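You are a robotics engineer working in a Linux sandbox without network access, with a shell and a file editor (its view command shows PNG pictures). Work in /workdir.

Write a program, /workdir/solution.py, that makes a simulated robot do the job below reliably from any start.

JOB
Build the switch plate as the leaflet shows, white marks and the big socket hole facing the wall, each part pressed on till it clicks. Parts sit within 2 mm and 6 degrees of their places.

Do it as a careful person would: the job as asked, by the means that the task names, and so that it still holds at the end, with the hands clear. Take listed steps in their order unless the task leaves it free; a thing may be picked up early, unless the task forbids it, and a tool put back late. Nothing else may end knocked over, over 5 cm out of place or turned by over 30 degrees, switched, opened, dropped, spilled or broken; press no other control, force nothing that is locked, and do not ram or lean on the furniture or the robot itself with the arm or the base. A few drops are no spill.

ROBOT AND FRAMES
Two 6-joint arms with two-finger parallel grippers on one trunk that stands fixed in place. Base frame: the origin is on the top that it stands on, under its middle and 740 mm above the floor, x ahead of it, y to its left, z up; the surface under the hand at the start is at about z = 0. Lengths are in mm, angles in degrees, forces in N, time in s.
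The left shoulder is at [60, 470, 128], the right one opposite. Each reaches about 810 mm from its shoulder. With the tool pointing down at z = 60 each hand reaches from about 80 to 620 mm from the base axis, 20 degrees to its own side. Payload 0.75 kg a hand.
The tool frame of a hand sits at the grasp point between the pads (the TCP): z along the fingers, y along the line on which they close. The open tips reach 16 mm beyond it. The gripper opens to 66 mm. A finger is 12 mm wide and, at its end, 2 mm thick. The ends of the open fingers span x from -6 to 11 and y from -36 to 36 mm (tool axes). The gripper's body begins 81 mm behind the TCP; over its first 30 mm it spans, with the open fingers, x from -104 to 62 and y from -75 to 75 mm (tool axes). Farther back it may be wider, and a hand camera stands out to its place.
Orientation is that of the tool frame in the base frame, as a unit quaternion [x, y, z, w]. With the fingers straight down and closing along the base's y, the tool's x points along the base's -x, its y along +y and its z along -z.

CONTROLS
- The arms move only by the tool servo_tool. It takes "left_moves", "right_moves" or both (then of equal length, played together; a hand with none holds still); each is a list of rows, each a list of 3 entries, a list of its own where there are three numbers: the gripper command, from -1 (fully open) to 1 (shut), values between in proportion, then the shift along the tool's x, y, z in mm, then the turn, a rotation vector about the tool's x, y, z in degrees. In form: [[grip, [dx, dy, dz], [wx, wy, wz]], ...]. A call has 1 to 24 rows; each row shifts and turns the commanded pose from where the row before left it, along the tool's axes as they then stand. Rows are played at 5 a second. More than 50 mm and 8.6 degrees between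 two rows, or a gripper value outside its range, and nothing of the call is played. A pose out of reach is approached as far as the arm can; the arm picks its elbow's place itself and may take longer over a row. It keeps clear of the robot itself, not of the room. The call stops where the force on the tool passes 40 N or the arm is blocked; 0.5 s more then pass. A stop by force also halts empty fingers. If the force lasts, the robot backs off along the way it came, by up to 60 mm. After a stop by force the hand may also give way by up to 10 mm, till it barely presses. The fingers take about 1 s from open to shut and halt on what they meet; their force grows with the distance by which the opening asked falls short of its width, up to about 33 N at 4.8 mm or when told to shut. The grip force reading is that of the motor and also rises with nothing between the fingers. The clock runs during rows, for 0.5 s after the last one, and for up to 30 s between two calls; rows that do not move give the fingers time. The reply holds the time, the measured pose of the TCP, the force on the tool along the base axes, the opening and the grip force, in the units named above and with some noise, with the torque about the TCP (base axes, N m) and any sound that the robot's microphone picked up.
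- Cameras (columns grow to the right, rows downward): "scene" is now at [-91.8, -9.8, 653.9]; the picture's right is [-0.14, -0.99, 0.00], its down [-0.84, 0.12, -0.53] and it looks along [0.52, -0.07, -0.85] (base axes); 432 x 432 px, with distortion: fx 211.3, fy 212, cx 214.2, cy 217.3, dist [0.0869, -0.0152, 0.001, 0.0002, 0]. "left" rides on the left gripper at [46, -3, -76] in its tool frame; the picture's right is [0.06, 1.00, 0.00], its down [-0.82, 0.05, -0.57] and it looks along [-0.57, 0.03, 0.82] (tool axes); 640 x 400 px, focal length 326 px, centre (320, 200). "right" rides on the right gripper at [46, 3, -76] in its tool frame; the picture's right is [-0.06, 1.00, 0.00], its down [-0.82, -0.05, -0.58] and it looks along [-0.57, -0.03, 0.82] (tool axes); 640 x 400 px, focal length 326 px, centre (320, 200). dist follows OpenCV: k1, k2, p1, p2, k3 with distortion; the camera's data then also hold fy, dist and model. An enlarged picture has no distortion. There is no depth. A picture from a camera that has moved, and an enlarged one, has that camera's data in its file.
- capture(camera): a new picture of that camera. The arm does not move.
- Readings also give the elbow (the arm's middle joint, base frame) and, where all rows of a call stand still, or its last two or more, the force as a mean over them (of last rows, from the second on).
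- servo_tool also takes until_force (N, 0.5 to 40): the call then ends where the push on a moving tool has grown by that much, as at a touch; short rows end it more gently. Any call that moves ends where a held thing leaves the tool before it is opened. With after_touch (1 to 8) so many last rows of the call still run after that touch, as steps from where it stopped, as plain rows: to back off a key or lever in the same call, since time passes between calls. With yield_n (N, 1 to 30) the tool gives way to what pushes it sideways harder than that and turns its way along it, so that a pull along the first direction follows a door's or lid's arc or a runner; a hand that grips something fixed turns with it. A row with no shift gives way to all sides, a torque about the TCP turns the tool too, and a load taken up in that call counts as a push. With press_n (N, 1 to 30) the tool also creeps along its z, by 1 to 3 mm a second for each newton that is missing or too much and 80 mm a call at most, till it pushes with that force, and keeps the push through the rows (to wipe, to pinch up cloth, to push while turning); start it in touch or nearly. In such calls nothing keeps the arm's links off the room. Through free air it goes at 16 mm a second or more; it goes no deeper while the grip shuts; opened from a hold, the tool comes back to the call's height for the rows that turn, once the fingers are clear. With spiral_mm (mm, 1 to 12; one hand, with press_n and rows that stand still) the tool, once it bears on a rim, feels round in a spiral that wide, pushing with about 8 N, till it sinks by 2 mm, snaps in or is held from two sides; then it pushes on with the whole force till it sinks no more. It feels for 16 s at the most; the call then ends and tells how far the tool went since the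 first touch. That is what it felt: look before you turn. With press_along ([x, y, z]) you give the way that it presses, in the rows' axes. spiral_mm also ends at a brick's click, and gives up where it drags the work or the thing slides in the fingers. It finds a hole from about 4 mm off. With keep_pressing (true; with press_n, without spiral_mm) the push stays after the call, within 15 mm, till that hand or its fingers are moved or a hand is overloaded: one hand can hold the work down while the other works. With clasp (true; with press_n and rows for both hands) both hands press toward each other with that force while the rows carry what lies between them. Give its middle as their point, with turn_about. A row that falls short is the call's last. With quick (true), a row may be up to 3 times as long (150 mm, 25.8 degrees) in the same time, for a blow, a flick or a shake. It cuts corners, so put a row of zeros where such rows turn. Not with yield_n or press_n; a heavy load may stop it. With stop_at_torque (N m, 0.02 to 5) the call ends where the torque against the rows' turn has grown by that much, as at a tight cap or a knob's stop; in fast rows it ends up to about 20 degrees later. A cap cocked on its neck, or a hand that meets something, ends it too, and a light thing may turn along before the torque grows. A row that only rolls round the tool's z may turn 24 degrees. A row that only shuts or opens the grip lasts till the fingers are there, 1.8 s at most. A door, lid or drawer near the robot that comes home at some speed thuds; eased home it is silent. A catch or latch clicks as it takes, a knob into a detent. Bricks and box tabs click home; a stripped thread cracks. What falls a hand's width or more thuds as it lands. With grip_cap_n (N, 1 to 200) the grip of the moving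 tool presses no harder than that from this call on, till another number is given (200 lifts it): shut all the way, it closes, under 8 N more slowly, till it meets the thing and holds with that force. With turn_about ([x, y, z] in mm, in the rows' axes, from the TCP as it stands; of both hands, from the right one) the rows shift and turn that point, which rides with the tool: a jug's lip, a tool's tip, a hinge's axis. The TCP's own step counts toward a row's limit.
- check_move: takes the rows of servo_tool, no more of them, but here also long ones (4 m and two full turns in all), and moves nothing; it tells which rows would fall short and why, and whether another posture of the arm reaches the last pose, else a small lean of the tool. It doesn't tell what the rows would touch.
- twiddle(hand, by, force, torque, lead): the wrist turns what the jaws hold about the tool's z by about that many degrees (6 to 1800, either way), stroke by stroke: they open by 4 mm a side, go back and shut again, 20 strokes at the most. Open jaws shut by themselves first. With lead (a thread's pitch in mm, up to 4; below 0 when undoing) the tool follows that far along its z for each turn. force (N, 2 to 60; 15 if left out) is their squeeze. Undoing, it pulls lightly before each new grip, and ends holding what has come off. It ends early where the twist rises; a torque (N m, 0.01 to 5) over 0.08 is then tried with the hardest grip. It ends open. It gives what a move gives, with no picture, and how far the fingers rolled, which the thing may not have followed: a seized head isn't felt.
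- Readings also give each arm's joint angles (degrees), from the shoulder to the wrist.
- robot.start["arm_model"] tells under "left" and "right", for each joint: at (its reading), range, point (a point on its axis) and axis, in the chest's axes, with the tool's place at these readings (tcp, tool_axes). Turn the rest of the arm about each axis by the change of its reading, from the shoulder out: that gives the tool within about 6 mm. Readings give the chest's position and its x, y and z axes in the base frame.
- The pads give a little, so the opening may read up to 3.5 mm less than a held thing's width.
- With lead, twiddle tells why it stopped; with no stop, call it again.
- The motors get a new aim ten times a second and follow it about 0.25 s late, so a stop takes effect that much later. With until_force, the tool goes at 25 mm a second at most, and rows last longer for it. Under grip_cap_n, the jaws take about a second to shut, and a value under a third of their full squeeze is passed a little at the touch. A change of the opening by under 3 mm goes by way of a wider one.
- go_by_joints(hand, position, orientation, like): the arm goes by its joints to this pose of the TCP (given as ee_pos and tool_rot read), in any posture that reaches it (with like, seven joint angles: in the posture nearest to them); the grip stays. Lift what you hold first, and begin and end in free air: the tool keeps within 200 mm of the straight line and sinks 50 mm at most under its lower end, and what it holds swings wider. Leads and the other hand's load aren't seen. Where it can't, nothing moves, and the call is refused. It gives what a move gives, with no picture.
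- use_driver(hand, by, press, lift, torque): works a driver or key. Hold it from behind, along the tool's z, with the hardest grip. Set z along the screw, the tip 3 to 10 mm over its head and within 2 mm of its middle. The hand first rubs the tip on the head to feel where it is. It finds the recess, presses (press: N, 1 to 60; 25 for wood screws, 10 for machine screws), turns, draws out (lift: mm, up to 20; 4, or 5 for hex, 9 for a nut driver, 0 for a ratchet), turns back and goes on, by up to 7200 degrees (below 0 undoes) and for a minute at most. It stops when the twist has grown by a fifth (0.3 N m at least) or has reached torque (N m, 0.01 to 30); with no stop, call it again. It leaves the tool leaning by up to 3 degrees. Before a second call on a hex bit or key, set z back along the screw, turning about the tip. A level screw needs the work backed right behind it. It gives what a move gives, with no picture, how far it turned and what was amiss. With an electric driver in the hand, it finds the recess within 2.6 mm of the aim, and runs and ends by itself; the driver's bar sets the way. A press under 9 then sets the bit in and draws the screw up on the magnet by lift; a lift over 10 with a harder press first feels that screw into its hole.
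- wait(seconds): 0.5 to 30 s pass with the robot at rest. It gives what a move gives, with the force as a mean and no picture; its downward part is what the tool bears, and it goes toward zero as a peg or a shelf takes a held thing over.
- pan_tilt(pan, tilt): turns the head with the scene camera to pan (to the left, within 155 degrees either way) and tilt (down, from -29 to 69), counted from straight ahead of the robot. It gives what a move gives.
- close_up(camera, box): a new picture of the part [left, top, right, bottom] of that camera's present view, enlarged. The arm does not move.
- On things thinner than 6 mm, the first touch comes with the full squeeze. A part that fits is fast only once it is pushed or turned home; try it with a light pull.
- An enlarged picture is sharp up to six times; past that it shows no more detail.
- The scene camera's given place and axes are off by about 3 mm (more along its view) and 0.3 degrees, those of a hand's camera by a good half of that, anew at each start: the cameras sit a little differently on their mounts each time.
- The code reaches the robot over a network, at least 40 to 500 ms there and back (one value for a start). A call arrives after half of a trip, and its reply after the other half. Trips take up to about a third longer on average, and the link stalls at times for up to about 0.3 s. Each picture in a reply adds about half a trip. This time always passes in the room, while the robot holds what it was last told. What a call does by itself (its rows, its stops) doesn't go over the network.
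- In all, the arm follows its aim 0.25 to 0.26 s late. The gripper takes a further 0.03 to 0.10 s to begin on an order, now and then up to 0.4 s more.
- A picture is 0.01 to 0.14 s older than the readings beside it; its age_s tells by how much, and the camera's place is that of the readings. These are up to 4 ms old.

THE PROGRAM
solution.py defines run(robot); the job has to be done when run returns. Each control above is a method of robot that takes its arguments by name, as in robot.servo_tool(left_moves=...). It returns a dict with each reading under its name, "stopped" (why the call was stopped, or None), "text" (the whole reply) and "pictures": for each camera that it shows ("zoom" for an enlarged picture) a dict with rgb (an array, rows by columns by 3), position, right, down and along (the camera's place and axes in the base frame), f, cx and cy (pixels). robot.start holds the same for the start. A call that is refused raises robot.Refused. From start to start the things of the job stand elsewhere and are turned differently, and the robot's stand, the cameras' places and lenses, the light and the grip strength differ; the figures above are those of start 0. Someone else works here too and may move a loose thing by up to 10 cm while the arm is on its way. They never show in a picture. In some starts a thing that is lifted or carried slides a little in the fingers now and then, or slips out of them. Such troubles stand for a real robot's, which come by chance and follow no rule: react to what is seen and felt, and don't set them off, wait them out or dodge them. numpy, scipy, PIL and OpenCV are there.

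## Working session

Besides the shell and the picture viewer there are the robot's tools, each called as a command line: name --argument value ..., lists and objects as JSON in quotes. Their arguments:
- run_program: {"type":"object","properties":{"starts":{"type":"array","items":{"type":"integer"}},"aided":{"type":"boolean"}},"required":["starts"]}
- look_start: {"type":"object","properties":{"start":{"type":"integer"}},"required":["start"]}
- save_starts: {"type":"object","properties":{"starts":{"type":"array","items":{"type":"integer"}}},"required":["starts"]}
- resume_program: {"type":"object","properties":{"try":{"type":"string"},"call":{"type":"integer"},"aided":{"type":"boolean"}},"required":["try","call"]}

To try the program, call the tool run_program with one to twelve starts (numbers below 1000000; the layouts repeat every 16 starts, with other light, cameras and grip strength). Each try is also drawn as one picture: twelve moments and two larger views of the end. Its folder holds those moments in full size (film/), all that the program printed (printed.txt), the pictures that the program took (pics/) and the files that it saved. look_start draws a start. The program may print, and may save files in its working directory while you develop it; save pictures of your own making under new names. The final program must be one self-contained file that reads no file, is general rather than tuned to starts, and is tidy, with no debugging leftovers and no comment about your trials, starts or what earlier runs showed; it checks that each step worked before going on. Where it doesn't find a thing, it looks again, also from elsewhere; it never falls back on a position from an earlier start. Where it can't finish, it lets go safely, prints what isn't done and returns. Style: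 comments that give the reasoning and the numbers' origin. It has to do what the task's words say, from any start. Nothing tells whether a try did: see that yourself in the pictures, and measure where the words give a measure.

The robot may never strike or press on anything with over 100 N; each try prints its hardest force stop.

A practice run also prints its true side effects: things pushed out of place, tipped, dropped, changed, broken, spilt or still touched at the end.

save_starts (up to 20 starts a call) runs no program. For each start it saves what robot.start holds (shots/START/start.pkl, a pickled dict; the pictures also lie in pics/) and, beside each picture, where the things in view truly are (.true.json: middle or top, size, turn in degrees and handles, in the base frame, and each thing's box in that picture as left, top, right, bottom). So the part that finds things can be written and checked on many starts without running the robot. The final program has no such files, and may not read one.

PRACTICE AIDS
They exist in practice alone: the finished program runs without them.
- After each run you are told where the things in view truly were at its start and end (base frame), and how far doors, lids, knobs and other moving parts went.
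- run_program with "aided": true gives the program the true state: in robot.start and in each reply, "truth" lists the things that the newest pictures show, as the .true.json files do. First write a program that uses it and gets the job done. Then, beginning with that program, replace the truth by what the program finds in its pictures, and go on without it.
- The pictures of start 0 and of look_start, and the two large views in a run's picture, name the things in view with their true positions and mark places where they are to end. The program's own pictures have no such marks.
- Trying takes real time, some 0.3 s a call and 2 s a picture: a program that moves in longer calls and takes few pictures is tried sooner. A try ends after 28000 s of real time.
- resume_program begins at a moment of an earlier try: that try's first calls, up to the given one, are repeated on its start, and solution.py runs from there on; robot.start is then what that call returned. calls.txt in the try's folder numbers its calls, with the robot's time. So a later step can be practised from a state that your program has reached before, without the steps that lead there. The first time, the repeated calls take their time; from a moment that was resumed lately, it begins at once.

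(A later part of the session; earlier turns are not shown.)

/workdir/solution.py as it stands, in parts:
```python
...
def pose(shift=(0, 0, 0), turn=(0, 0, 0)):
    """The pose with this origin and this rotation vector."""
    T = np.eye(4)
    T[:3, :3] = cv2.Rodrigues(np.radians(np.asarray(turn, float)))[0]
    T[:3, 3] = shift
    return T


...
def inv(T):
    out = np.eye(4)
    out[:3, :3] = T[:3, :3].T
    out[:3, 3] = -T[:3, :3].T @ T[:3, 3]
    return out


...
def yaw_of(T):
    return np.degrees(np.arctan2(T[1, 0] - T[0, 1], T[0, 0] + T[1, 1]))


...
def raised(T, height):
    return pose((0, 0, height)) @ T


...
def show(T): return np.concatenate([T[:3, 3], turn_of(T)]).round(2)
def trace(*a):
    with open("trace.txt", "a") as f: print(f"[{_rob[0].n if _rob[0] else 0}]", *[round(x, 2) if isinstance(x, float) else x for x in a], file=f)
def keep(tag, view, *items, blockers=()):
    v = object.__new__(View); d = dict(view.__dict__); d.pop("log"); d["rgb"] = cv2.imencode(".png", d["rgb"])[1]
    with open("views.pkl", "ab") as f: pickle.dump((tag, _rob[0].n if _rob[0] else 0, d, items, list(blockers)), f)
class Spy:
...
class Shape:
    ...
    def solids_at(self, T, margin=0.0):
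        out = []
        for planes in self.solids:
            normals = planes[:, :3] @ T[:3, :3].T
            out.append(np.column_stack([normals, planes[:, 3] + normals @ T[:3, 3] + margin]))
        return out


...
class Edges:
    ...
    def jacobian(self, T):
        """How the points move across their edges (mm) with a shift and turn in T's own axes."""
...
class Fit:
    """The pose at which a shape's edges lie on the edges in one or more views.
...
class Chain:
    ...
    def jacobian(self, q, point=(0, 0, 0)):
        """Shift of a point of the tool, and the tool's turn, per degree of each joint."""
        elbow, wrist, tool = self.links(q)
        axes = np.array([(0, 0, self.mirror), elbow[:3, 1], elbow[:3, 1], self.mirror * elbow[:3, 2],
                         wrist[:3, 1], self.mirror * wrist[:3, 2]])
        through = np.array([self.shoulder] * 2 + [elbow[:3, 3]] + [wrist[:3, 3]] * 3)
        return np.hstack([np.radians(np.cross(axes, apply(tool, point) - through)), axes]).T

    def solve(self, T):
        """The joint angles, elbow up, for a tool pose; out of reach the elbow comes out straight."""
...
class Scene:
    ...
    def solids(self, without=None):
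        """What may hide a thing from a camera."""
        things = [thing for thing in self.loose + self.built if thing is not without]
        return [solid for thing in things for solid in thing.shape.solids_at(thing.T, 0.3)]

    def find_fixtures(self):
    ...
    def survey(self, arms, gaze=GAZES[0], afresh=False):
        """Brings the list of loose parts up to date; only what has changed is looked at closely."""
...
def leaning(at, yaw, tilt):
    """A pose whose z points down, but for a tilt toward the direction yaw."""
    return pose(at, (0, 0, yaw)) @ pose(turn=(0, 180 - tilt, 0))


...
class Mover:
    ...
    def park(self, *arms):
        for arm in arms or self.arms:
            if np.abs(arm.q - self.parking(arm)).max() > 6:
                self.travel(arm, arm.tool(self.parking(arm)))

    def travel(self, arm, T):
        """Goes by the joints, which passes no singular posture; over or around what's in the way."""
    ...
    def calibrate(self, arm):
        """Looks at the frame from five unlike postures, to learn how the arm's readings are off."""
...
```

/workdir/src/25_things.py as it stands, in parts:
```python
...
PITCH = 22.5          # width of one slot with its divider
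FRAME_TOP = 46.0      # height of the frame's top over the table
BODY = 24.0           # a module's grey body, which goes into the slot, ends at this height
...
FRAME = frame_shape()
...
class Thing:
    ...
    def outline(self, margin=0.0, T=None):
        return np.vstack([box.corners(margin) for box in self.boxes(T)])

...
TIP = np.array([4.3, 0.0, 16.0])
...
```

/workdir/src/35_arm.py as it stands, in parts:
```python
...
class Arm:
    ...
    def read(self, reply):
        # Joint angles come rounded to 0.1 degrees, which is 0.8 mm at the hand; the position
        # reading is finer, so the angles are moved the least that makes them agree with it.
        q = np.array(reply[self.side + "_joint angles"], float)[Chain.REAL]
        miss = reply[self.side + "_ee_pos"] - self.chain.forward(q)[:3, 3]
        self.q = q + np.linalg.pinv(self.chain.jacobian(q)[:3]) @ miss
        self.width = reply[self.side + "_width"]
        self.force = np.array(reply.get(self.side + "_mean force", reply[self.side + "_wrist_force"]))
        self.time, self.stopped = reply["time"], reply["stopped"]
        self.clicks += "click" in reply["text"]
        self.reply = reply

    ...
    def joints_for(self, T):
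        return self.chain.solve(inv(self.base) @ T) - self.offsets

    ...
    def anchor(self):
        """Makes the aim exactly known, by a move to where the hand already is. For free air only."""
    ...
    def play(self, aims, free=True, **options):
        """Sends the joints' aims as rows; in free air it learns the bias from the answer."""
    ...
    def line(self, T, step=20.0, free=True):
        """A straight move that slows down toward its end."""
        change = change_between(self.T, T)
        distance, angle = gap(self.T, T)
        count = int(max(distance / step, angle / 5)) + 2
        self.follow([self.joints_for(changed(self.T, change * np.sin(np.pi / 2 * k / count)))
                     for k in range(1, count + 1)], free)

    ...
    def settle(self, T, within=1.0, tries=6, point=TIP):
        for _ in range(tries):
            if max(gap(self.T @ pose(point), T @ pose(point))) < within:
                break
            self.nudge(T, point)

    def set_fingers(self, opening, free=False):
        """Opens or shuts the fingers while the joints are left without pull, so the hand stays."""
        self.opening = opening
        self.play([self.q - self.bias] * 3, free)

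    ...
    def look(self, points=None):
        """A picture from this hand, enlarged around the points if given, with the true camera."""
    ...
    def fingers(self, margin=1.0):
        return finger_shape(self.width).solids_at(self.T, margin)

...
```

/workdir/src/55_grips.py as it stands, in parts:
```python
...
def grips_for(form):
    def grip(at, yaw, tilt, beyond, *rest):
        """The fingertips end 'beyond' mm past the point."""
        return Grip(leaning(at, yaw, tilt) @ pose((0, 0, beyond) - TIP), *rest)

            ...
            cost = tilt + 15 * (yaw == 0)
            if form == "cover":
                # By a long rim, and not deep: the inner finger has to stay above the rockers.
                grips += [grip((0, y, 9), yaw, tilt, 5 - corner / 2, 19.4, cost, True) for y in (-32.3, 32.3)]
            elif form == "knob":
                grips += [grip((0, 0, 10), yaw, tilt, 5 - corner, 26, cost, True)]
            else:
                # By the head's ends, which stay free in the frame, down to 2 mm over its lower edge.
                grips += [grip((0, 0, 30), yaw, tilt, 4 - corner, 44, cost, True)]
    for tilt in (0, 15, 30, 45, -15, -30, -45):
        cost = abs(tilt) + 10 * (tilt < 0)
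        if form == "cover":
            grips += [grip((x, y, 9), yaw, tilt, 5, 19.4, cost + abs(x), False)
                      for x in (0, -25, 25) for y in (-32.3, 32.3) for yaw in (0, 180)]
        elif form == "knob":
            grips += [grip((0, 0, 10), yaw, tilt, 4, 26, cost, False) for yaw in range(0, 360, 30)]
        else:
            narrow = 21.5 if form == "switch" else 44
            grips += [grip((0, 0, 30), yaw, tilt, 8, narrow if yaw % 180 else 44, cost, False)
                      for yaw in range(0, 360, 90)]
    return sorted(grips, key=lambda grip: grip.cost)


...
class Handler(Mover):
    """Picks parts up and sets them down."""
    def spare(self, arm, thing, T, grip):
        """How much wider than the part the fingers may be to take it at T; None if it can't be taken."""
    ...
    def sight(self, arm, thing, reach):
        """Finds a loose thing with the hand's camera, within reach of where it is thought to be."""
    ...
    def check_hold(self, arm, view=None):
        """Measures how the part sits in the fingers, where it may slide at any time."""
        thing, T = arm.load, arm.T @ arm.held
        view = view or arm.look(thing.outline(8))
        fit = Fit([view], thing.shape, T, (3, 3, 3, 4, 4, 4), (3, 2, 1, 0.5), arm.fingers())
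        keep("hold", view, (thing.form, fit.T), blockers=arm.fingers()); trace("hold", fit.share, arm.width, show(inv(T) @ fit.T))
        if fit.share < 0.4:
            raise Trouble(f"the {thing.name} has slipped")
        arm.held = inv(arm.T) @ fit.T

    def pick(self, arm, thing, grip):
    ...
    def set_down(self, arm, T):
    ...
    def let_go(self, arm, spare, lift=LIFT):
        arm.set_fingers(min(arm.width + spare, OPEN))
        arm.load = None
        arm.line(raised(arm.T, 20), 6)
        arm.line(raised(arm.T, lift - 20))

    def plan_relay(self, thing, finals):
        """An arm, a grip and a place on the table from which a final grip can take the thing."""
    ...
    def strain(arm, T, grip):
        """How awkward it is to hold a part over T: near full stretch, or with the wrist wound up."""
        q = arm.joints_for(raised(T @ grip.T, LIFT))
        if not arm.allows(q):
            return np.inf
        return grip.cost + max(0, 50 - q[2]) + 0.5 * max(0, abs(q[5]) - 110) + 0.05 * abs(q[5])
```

View /workdir/out/a.png

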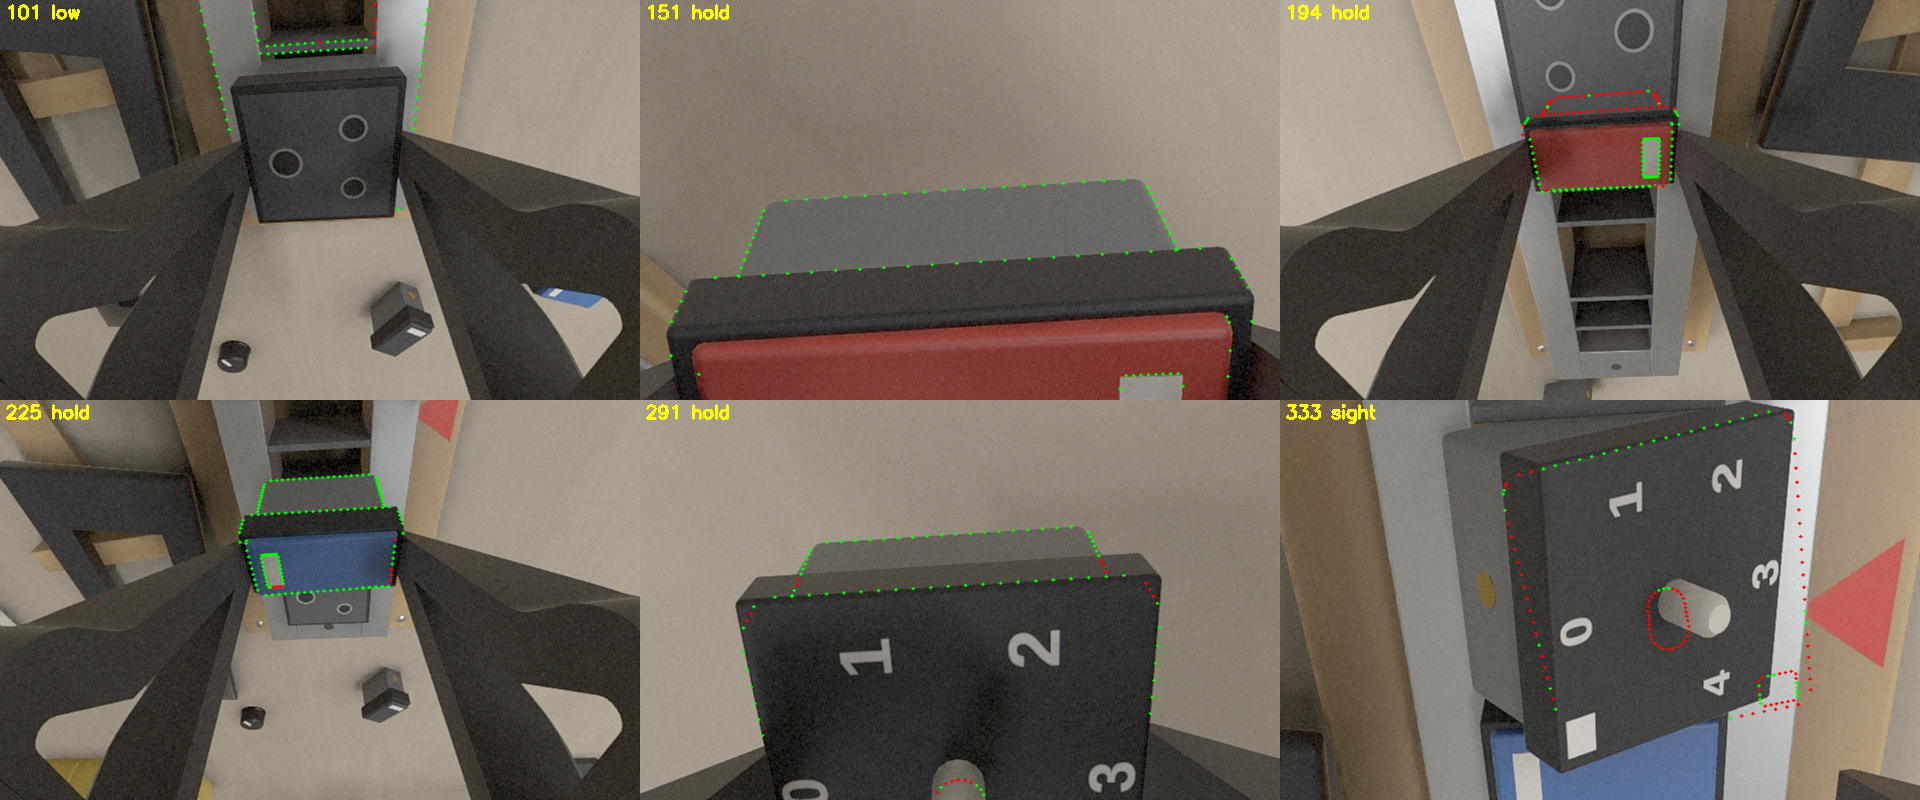

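```bash
cd /workdir
python3 - <<'E'
import re
def sub(f,a,b):
    s=open(f).read(); assert a in s,(f,a); open(f,'w').write(s.replace(a,b))
sub('src/25_things.py','FRAME_TOP = 46.0 ','FRAME_TOP = 44.3 ')
sub('src/35_arm.py','''self.clicks += "click" in reply["text"]''','''heard = "".join(line for line in reply["text"].splitlines() if line.startswith("heard"))
        self.clicks += heard.count("snap") + heard.count("click")''')
sub('src/55_grips.py','view = view or arm.look(thing.outline(8))','view = view or arm.look(thing.outline(6, T))')
sub('src/55_grips.py','grips += [grip((0, 0, 30), yaw, tilt, 4 - corner, 44, cost, True)]','grips += [grip((0, 0, 30), yaw, tilt, 16, 44, cost, True)]')
sub('src/55_grips.py','grips += [grip((0, 0, 30), yaw, tilt, 8, narrow','grips += [grip((0, 0, 30), yaw, tilt, 16, narrow')
E
cat > tools/sub.py <<'E'
def sub(f,a,b):
    import glob
    f=glob.glob(f'/workdir/src/{f}*')[0]
    s=open(f).read(); assert s.count(a)==1,(f,s.count(a),a); open(f,'w').write(s.replace(a,b))
def between(f,a,b,new):
    import glob
    f=glob.glob(f'/workdir/src/{f}*')[0]
    s=open(f).read(); i=s.index(a); j=s.index(b,i) if b else len(s); open(f,'w').write(s[:i]+new+s[j:])
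E
cat > /tmp/common.py <<'E'
def see(m,arm,goal,tag):
    sc=m.scene; view=arm.look(); m.check_hold(arm,view)
    blk=arm.fingers()+sc.solids()+arm.load.shape.solids_at(arm.T@arm.held,.5)
    f=Fit([view],FRAME,sc.frame,(3,3,3,.5,.5,.5),(3,2,1,.5),blk); keep(tag,view,('frame',f.T),blockers=blk)
    trace(tag,f.share,'frame',show(inv(sc.frame)@f.T),'REL',show(inv(f.T@goal)@arm.T@arm.held),arm.force)
    return f.T@goal
def setup(robot,both=True):
    robot=Spy(robot)
    m=Handler(robot); m.park(); sc=m.scene
    sc.find_fixtures(); sc.survey(m.arms)
    for a in (m.arms if both else [m.right]):
        m.calibrate(a); m.park()
    return m
def fetch(m,name,goal):
    sc=m.scene;R=m.right
    for k in range(4):
        m.park(); sc.survey(m.arms)
        t=[t for t in sc.loose if t.name==name][0]
        finals=[g for g in grips_for(t.form) if g.final and m.strain(R,sc.frame@goal,g)<1e9]
        g=next((g for g in finals if m.spare(R,t,t.T,g)),None)
        try:
            if g: m.pick(R,t,g); break
            arm,g,T=m.plan_relay(t,finals); trace('relay',arm.side,g.cost,show(T)); m.pick(arm,t,g); m.set_down(arm,T)
        except Trouble as e: trace('TROUBLE',e)
    trace('==',name,g.cost); return t
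E
cat > /tmp/exp.py <<'E'
def run(robot):
    m=setup(robot,False); sc=m.scene; R=m.right; rng=np.random.default_rng(1); log=[]
    for name,x in (('socket',-67.5),('red switch',-33.75)):
        goal=pose((x,0,0)); t=fetch(m,name,goal)
        m.travel(R,raised(sc.frame@goal@inv(R.held),35))
        R.line(raised(sc.frame@goal@inv(R.held),18),8)
        G=see(m,R,goal,'high'); foot=R.held[:3,3]
        rel=lambda: show(inv(G)@R.T@R.held)
        offs=[(a*d[0],a*d[1]) for a in (1,1.8,2.6) for d in ((1,0),(0,1),(-1,0),(0,-1))]+[(0,0)]
        for o in offs:
            if o[0]<-2 and x>-60: continue
            P=G@pose((*o,3.5))@inv(R.held)
            R.line(P,3); R.settle(P,.6,5,point=foot)
            G=see(m,R,goal,'low'); a=R.q-R.bias; q0=R.q; seq=[rel()]
            for k in range(14):
                b=a+[0,.7+.17*k,0,0,0,0]
                R.play(list(np.linspace(R.chain.solve(R.aim),b,3)[[1,2,2]]),False); seq.append(rel()); log.append((b+R.bias,R.q,R.force))
                if rel()[2]<-6 or (b+R.bias-R.q)[1]>1.9: break
            trace('TRY',o,'start',seq[0],'z',np.array(seq)[1:,2].round(1),'end',seq[-1][:2],'pull',np.array([l[0][1]-l[1][1] for l in log[-len(seq)+1:]]).round(1),R.force[2])
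            see(m,R,goal,'end')
            if o!=(0,0):
                R.line(raised(R.T,14-rel()[2]),3,False); R.anchor()
        R.play([R.q-R.bias]*2,False); R.set_fingers(52); see(m,R,goal,'released')
        R.load=None; t.T=G@pose((0,0,-15))
        for z in (-6,-10,-14,-18,-22):
            v=R.look(t.outline(8)); f=Fit([v],t.shape,G@pose((0,0,z)),(1,1,4,2,2,2),(2,1,.5),R.fingers()+FRAME.solids_at(sc.frame)+sc.solids()); trace('DROPPED',f.share,show(inv(G)@f.T))
        g=leaning((0,0,26),yaw_of(inv(G)@R.T@pose(turn=(0,180,0))),0)@pose(-TIP)
        R.line(G@pose((0,0,-13))@g,4); R.settle(G@pose((0,0,-13))@g,1); R.set_fingers(0); R.held=inv(g)
        K=np.array([.75,4.6,3.96,1.36,.65,.18]); c=R.clicks
        for F in (4,7,10,13,16,19,22,25,28):
            J=R.chain.jacobian(R.q+R.offsets,TIP); b=R.joints_for(G@pose((0,0,rel()[2]))@g)-R.bias-np.degrees(J[2])*F/1000/K
            R.play(list(np.linspace(R.chain.solve(R.aim),b,3)[[1,2,2,2]]),False); trace('PRESS',F,rel(),R.force)
            if R.clicks>c: break
        R.play([R.q-R.bias]*2,False); m.let_go(R,12); t.T=sc.frame@goal@pose((0,0,-22)); m.sight(R,t,10); sc.built.append(t)
E
cat src/[0-9]*.py /tmp/common.py /tmp/exp.py > solution.py
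```

```text
(no output)
```

run_program --starts '[29]' --aided true

```text
start 29: the program crashed; ended at 530 s after 317 calls; force stops 0; side effects: none; picture: runs/016_start29/film.png
truly, at the start (base frame, mm): socket module middle [272.0, -102.0, 18.0], turned -34.0 degrees; red switch module middle [279.0, -224.0, 19.0], turned 48.0 degrees; blue switch module middle [242.0, 94.0, 19.0], turned -113.0 degrees; fan regulator module middle [471.0, -391.0, 23.0], turned 54.0 degrees; black switch module middle [343.0, 139.0, 19.0], turned 146.0 degrees; black switch module middle [345.0, -315.0, 19.0], turned 108.0 degrees; fan knob middle [482.0, 203.0, 8.0], turned -153.0 degrees; cover plate middle [512.0, 33.0, 15.0], turned 81.0 degrees; cover rest middle [532.0, -139.0, 8.0], turned -84.0 degrees
truly, at the end (base frame, mm): socket module middle [390.0, -32.0, 41.0], turned -90.0 degrees; red switch module middle [279.0, -224.0, 19.0], turned 48.0 degrees; blue switch module middle [242.0, 94.0, 19.0], turned -113.0 degrees; black switch module middle [343.0, 139.0, 19.0], turned 146.0 degrees; black switch module middle [345.0, -315.0, 19.0], turned 108.0 degrees; fan knob middle [482.0, 203.0, 8.0], turned -153.0 degrees; cover plate middle [512.0, 33.0, 15.0], turned 81.0 degrees; cover rest middle [532.0, -139.0, 8.0], turned -84.0 degrees; switch plate leaflet middle [731.0, -93.0, 133.0], turned -91.0 degrees
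Traceback (most recent call last):
  File "solution.py", line 1388, in run
    R.play([R.q-R.bias]*2,False); R.set_fingers(52); see(m,R,goal,'released')
                                                     ~~~^^^^^^^^^^^^^^^^^^^^^
  File "solution.py", line 1342, in see
    sc=m.scene; view=arm.look(); m.check_hold(arm,view)
                                 ~~~~~~~~~~~~^^^^^^^^^^
  File "solution.py", line 1262, in check_hold
    raise Trouble(f"the {thing.name} has slipped")
<run_path>.Trouble: the socket has slipped
```

```bash
cd /workdir && grep 'TRY\|DROP\|PRESS\|>>\|==\|TROU\| end 0\| end 1' runs/016_start29/trace.txt | sed 's/ end [01][.0-9]* frame \[[^]]*\]//' | tr -s ' ' | cut -c1-260 | head -130
```

```text
[62] == socket 0
[78] TRY (1, 0) start [ 0.55 -0.47 -4.68 0.09 0.34 0.02] z [-3.6 -3.8 -4.1 -5.3 -7.6] end [ 0.35 -0.51] pull [0.8 0.9 1. 1.1 0.5] -1.8
[79] REL [ 0.93 -0.42 -8.25 -0.26 -0.98 -0.24] [-11.9 -13.7 -1.8]
[98] TRY (0, 1) start [ 0.58 1.24 1.25 -0.25 -0.02 0.01] z [ 1.5 1.6 0.6 0.4 0. -2.2 -2.6 -3.9 -5.6 -8. ] end [0.49 0.1 ] pull [0.8 0.9 1.1 1.2 1.3 1.5 1.6 1.6 1.4 1.2] -2.5
[99] REL [ 0.88 0.11 -8.68 -0.58 -1.19 -0.05] [-12.5 -16.5 -2.5]
[112] TRY (-1, 0) start [-0.08 -0.38 -4.37 -0.43 -0.38 0.01] z [-4.5 -4.9 -5.4 -8.1] end [ 0.23 -0.6 ] pull [0.8 0.9 1.1 0.8] -3.0
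[113] REL [ 0.74 -0.44 -9.07 -0.44 -1.48 -0.17] [-10.9 -15.8 -3. ]
[132] TRY (0, -1) start [ 0.19 -1.4 2.5 -0.61 -0.69 0.17] z [ 5.1 5. 2.4 0.7 0.3 -0.3 -2.7 -4.2 -5.7 -8. ] end [ 1.16 -0.75] pull [0.7 0.8 1. 0.9 1.1 1.3 1.2 1.4 1.2 1.3] 3.6
[133] REL [ 0.96 -0.35 -8.83 -0.58 -1.59 -0.06] [3.4 4.2 3.6]
[148] TRY (1.8, 0.0) start [ 0.57 -0.51 -2.6 -0.52 0.45 0.12] z [-2. -2.5 -3.4 -3.7 -4.4 -7.3] end [ 0.59 -0.38] pull [0.7 0.7 1. 1. 1.2 0.9] -2.6
[149] REL [ 0.91 -0.48 -8.19 -0.75 -0.63 -0.05] [-11.6 -11.6 -2.6]
[169] TRY (0.0, 1.8) start [-0.61 1.69 2.32 -0.01 0.04 0.08] z [1.9 2. 2.2 1.8 2. 1.9 2. 1.9 2.1 2. 1.9] end [-1.33 2.31] pull [0.7 0.9 1. 1.2 1.2 1.3 1.5 1.7 1.5 1.7 2. ] 19.6
[170] REL [-1.37 2.66 1.43 -0.02 -0.11 0.15] [ 6.1 7.4 19.6]
[191] TRY (-1.8, 0.0) start [-1.8 0.31 2.37 -0.16 -0.19 0. ] z [1.7 1.7 1.8 1.8 1.8 1.6 1.5 1.7 1.7 1.6 1.4 1.1] end [-2.34 0.99] pull [0.7 0.8 0.9 0.9 1. 1.2 1.6 1.6 1.7 1.7 1.8 2.1] 21.7
[192] REL [-3.34 1.07 0.88 -0.03 1.84 -0.06] [ 6.7 8.2 21.7]
[212] TRY (0.0, -1.8) start [ 0.37 -2.51 1.84 -0.56 0.22 0.04] z [2.2 2. 2. 2. 2. 2. 2. 1.9 2. 1.9 1.9] end [-0.07 -2.94] pull [0.7 0.8 0.9 1. 1.1 1.3 1.4 1.6 1.8 1.9 2. ] 14.4
[213] REL [-0.18 -2.88 1.6 -0.95 -0.04 0.08] [-1.3 -3.3 14.4]
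[235] TRY (2.6, 0.0) start [ 1.88 -1.01 1.36 0.18 0.72 -0.06] z [ 0.4 0.4 2. 1.9 1.3 1. 0.8 0.6 -2.3 -3. -3.7 -4.4 -5.9] end [ 0.92 -0.7 ] pull [0.9 1. 1.1 1.3 1.5 1.2 1.5 1.6 1.8 1.7 1.7 1.8 2. ] 6.0
[236] REL [ 0.79 -0.69 -6.81 -0.2 0.24 0.17] [4.7 9.5 6. ]
[257] TRY (0.0, 2.6) start [ 0.07 2.85 3.71 0.58 -0.2 -0.07] z [1.7 1.9 1.9 1.6 1.7 1.6 1.8 1.7 1.5 1.7 1.7 1.8] end [-0.98 3.95] pull [0.9 0.6 0.8 1. 1.1 1.4 1.4 1.6 1.8 1.7 1.9 2.1] 14.7
[258] REL [-1.07 4.38 1.36 0.58 -0.14 0.01] [ 0. -0.1 14.7]
[277] TRY (-2.6, 0.0) start [-3.17 0.36 1.97 0.25 0.3 -0.08] z [2.2 2.1 2.1 2.1 1.8 1.6 1.6 1.6 1.4 1.1] end [-3.47 0.7 ] pull [0.7 0.8 1. 1.2 0.8 1.1 1.3 1.5 1.9 2.2] 18.8
[278] REL [-4.72 0.89 0.91 0.03 2.3 0.09] [ 9.2 12.4 18.8]
[298] TRY (0.0, -2.6) start [ 0.04 -2.86 3.8 -0.53 0.06 0.36] z [ 3.1 1.9 1.9 2. 2. 2.1 2. 2. 1.9 2. -10.5] end [ 0.48 -0.64] pull [0.6 0.8 1.1 1.1 1.3 1.1 1.3 1.5 1.7 1.7 0.4] -2.4
[299] REL [ 1.72 -0.72 -11.11 -0.9 -2.13 0.14] [ -9.2 -14.1 -2.4]
[313] TRY (0, 0) start [ 0.75 -0.33 -1.79 -0.47 -0.84 -0.18] z [ 0.1 -0.1 -3.2 -5. -10.2] end [ 0.99 -0.35] pull [0.4 0.6 0.3 0.5 0.8] 3.2
[314] REL [ 0.89 -0.51 -10.95 -0.64 -0.82 -0.13] [5.9 7.7 3.2]
```

```bash
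cd /workdir && ls && wc -l src/*.py && ls runs | tail -5
```

```text
out
pics
runs
shots
solution.py
src
start0
tools
  139 src/10_base.py
   22 src/12_debug.py
   20 src/15_box.py
  245 src/20_shape.py
  156 src/25_things.py
   57 src/30_chain.py
    8 src/32_bulk.py
  216 src/35_arm.py
  198 src/45_scene.py
  119 src/50_moves.py
  160 src/55_grips.py
 1340 total
013_start46
013_start47
014_start13
015_start13
016_start29
```

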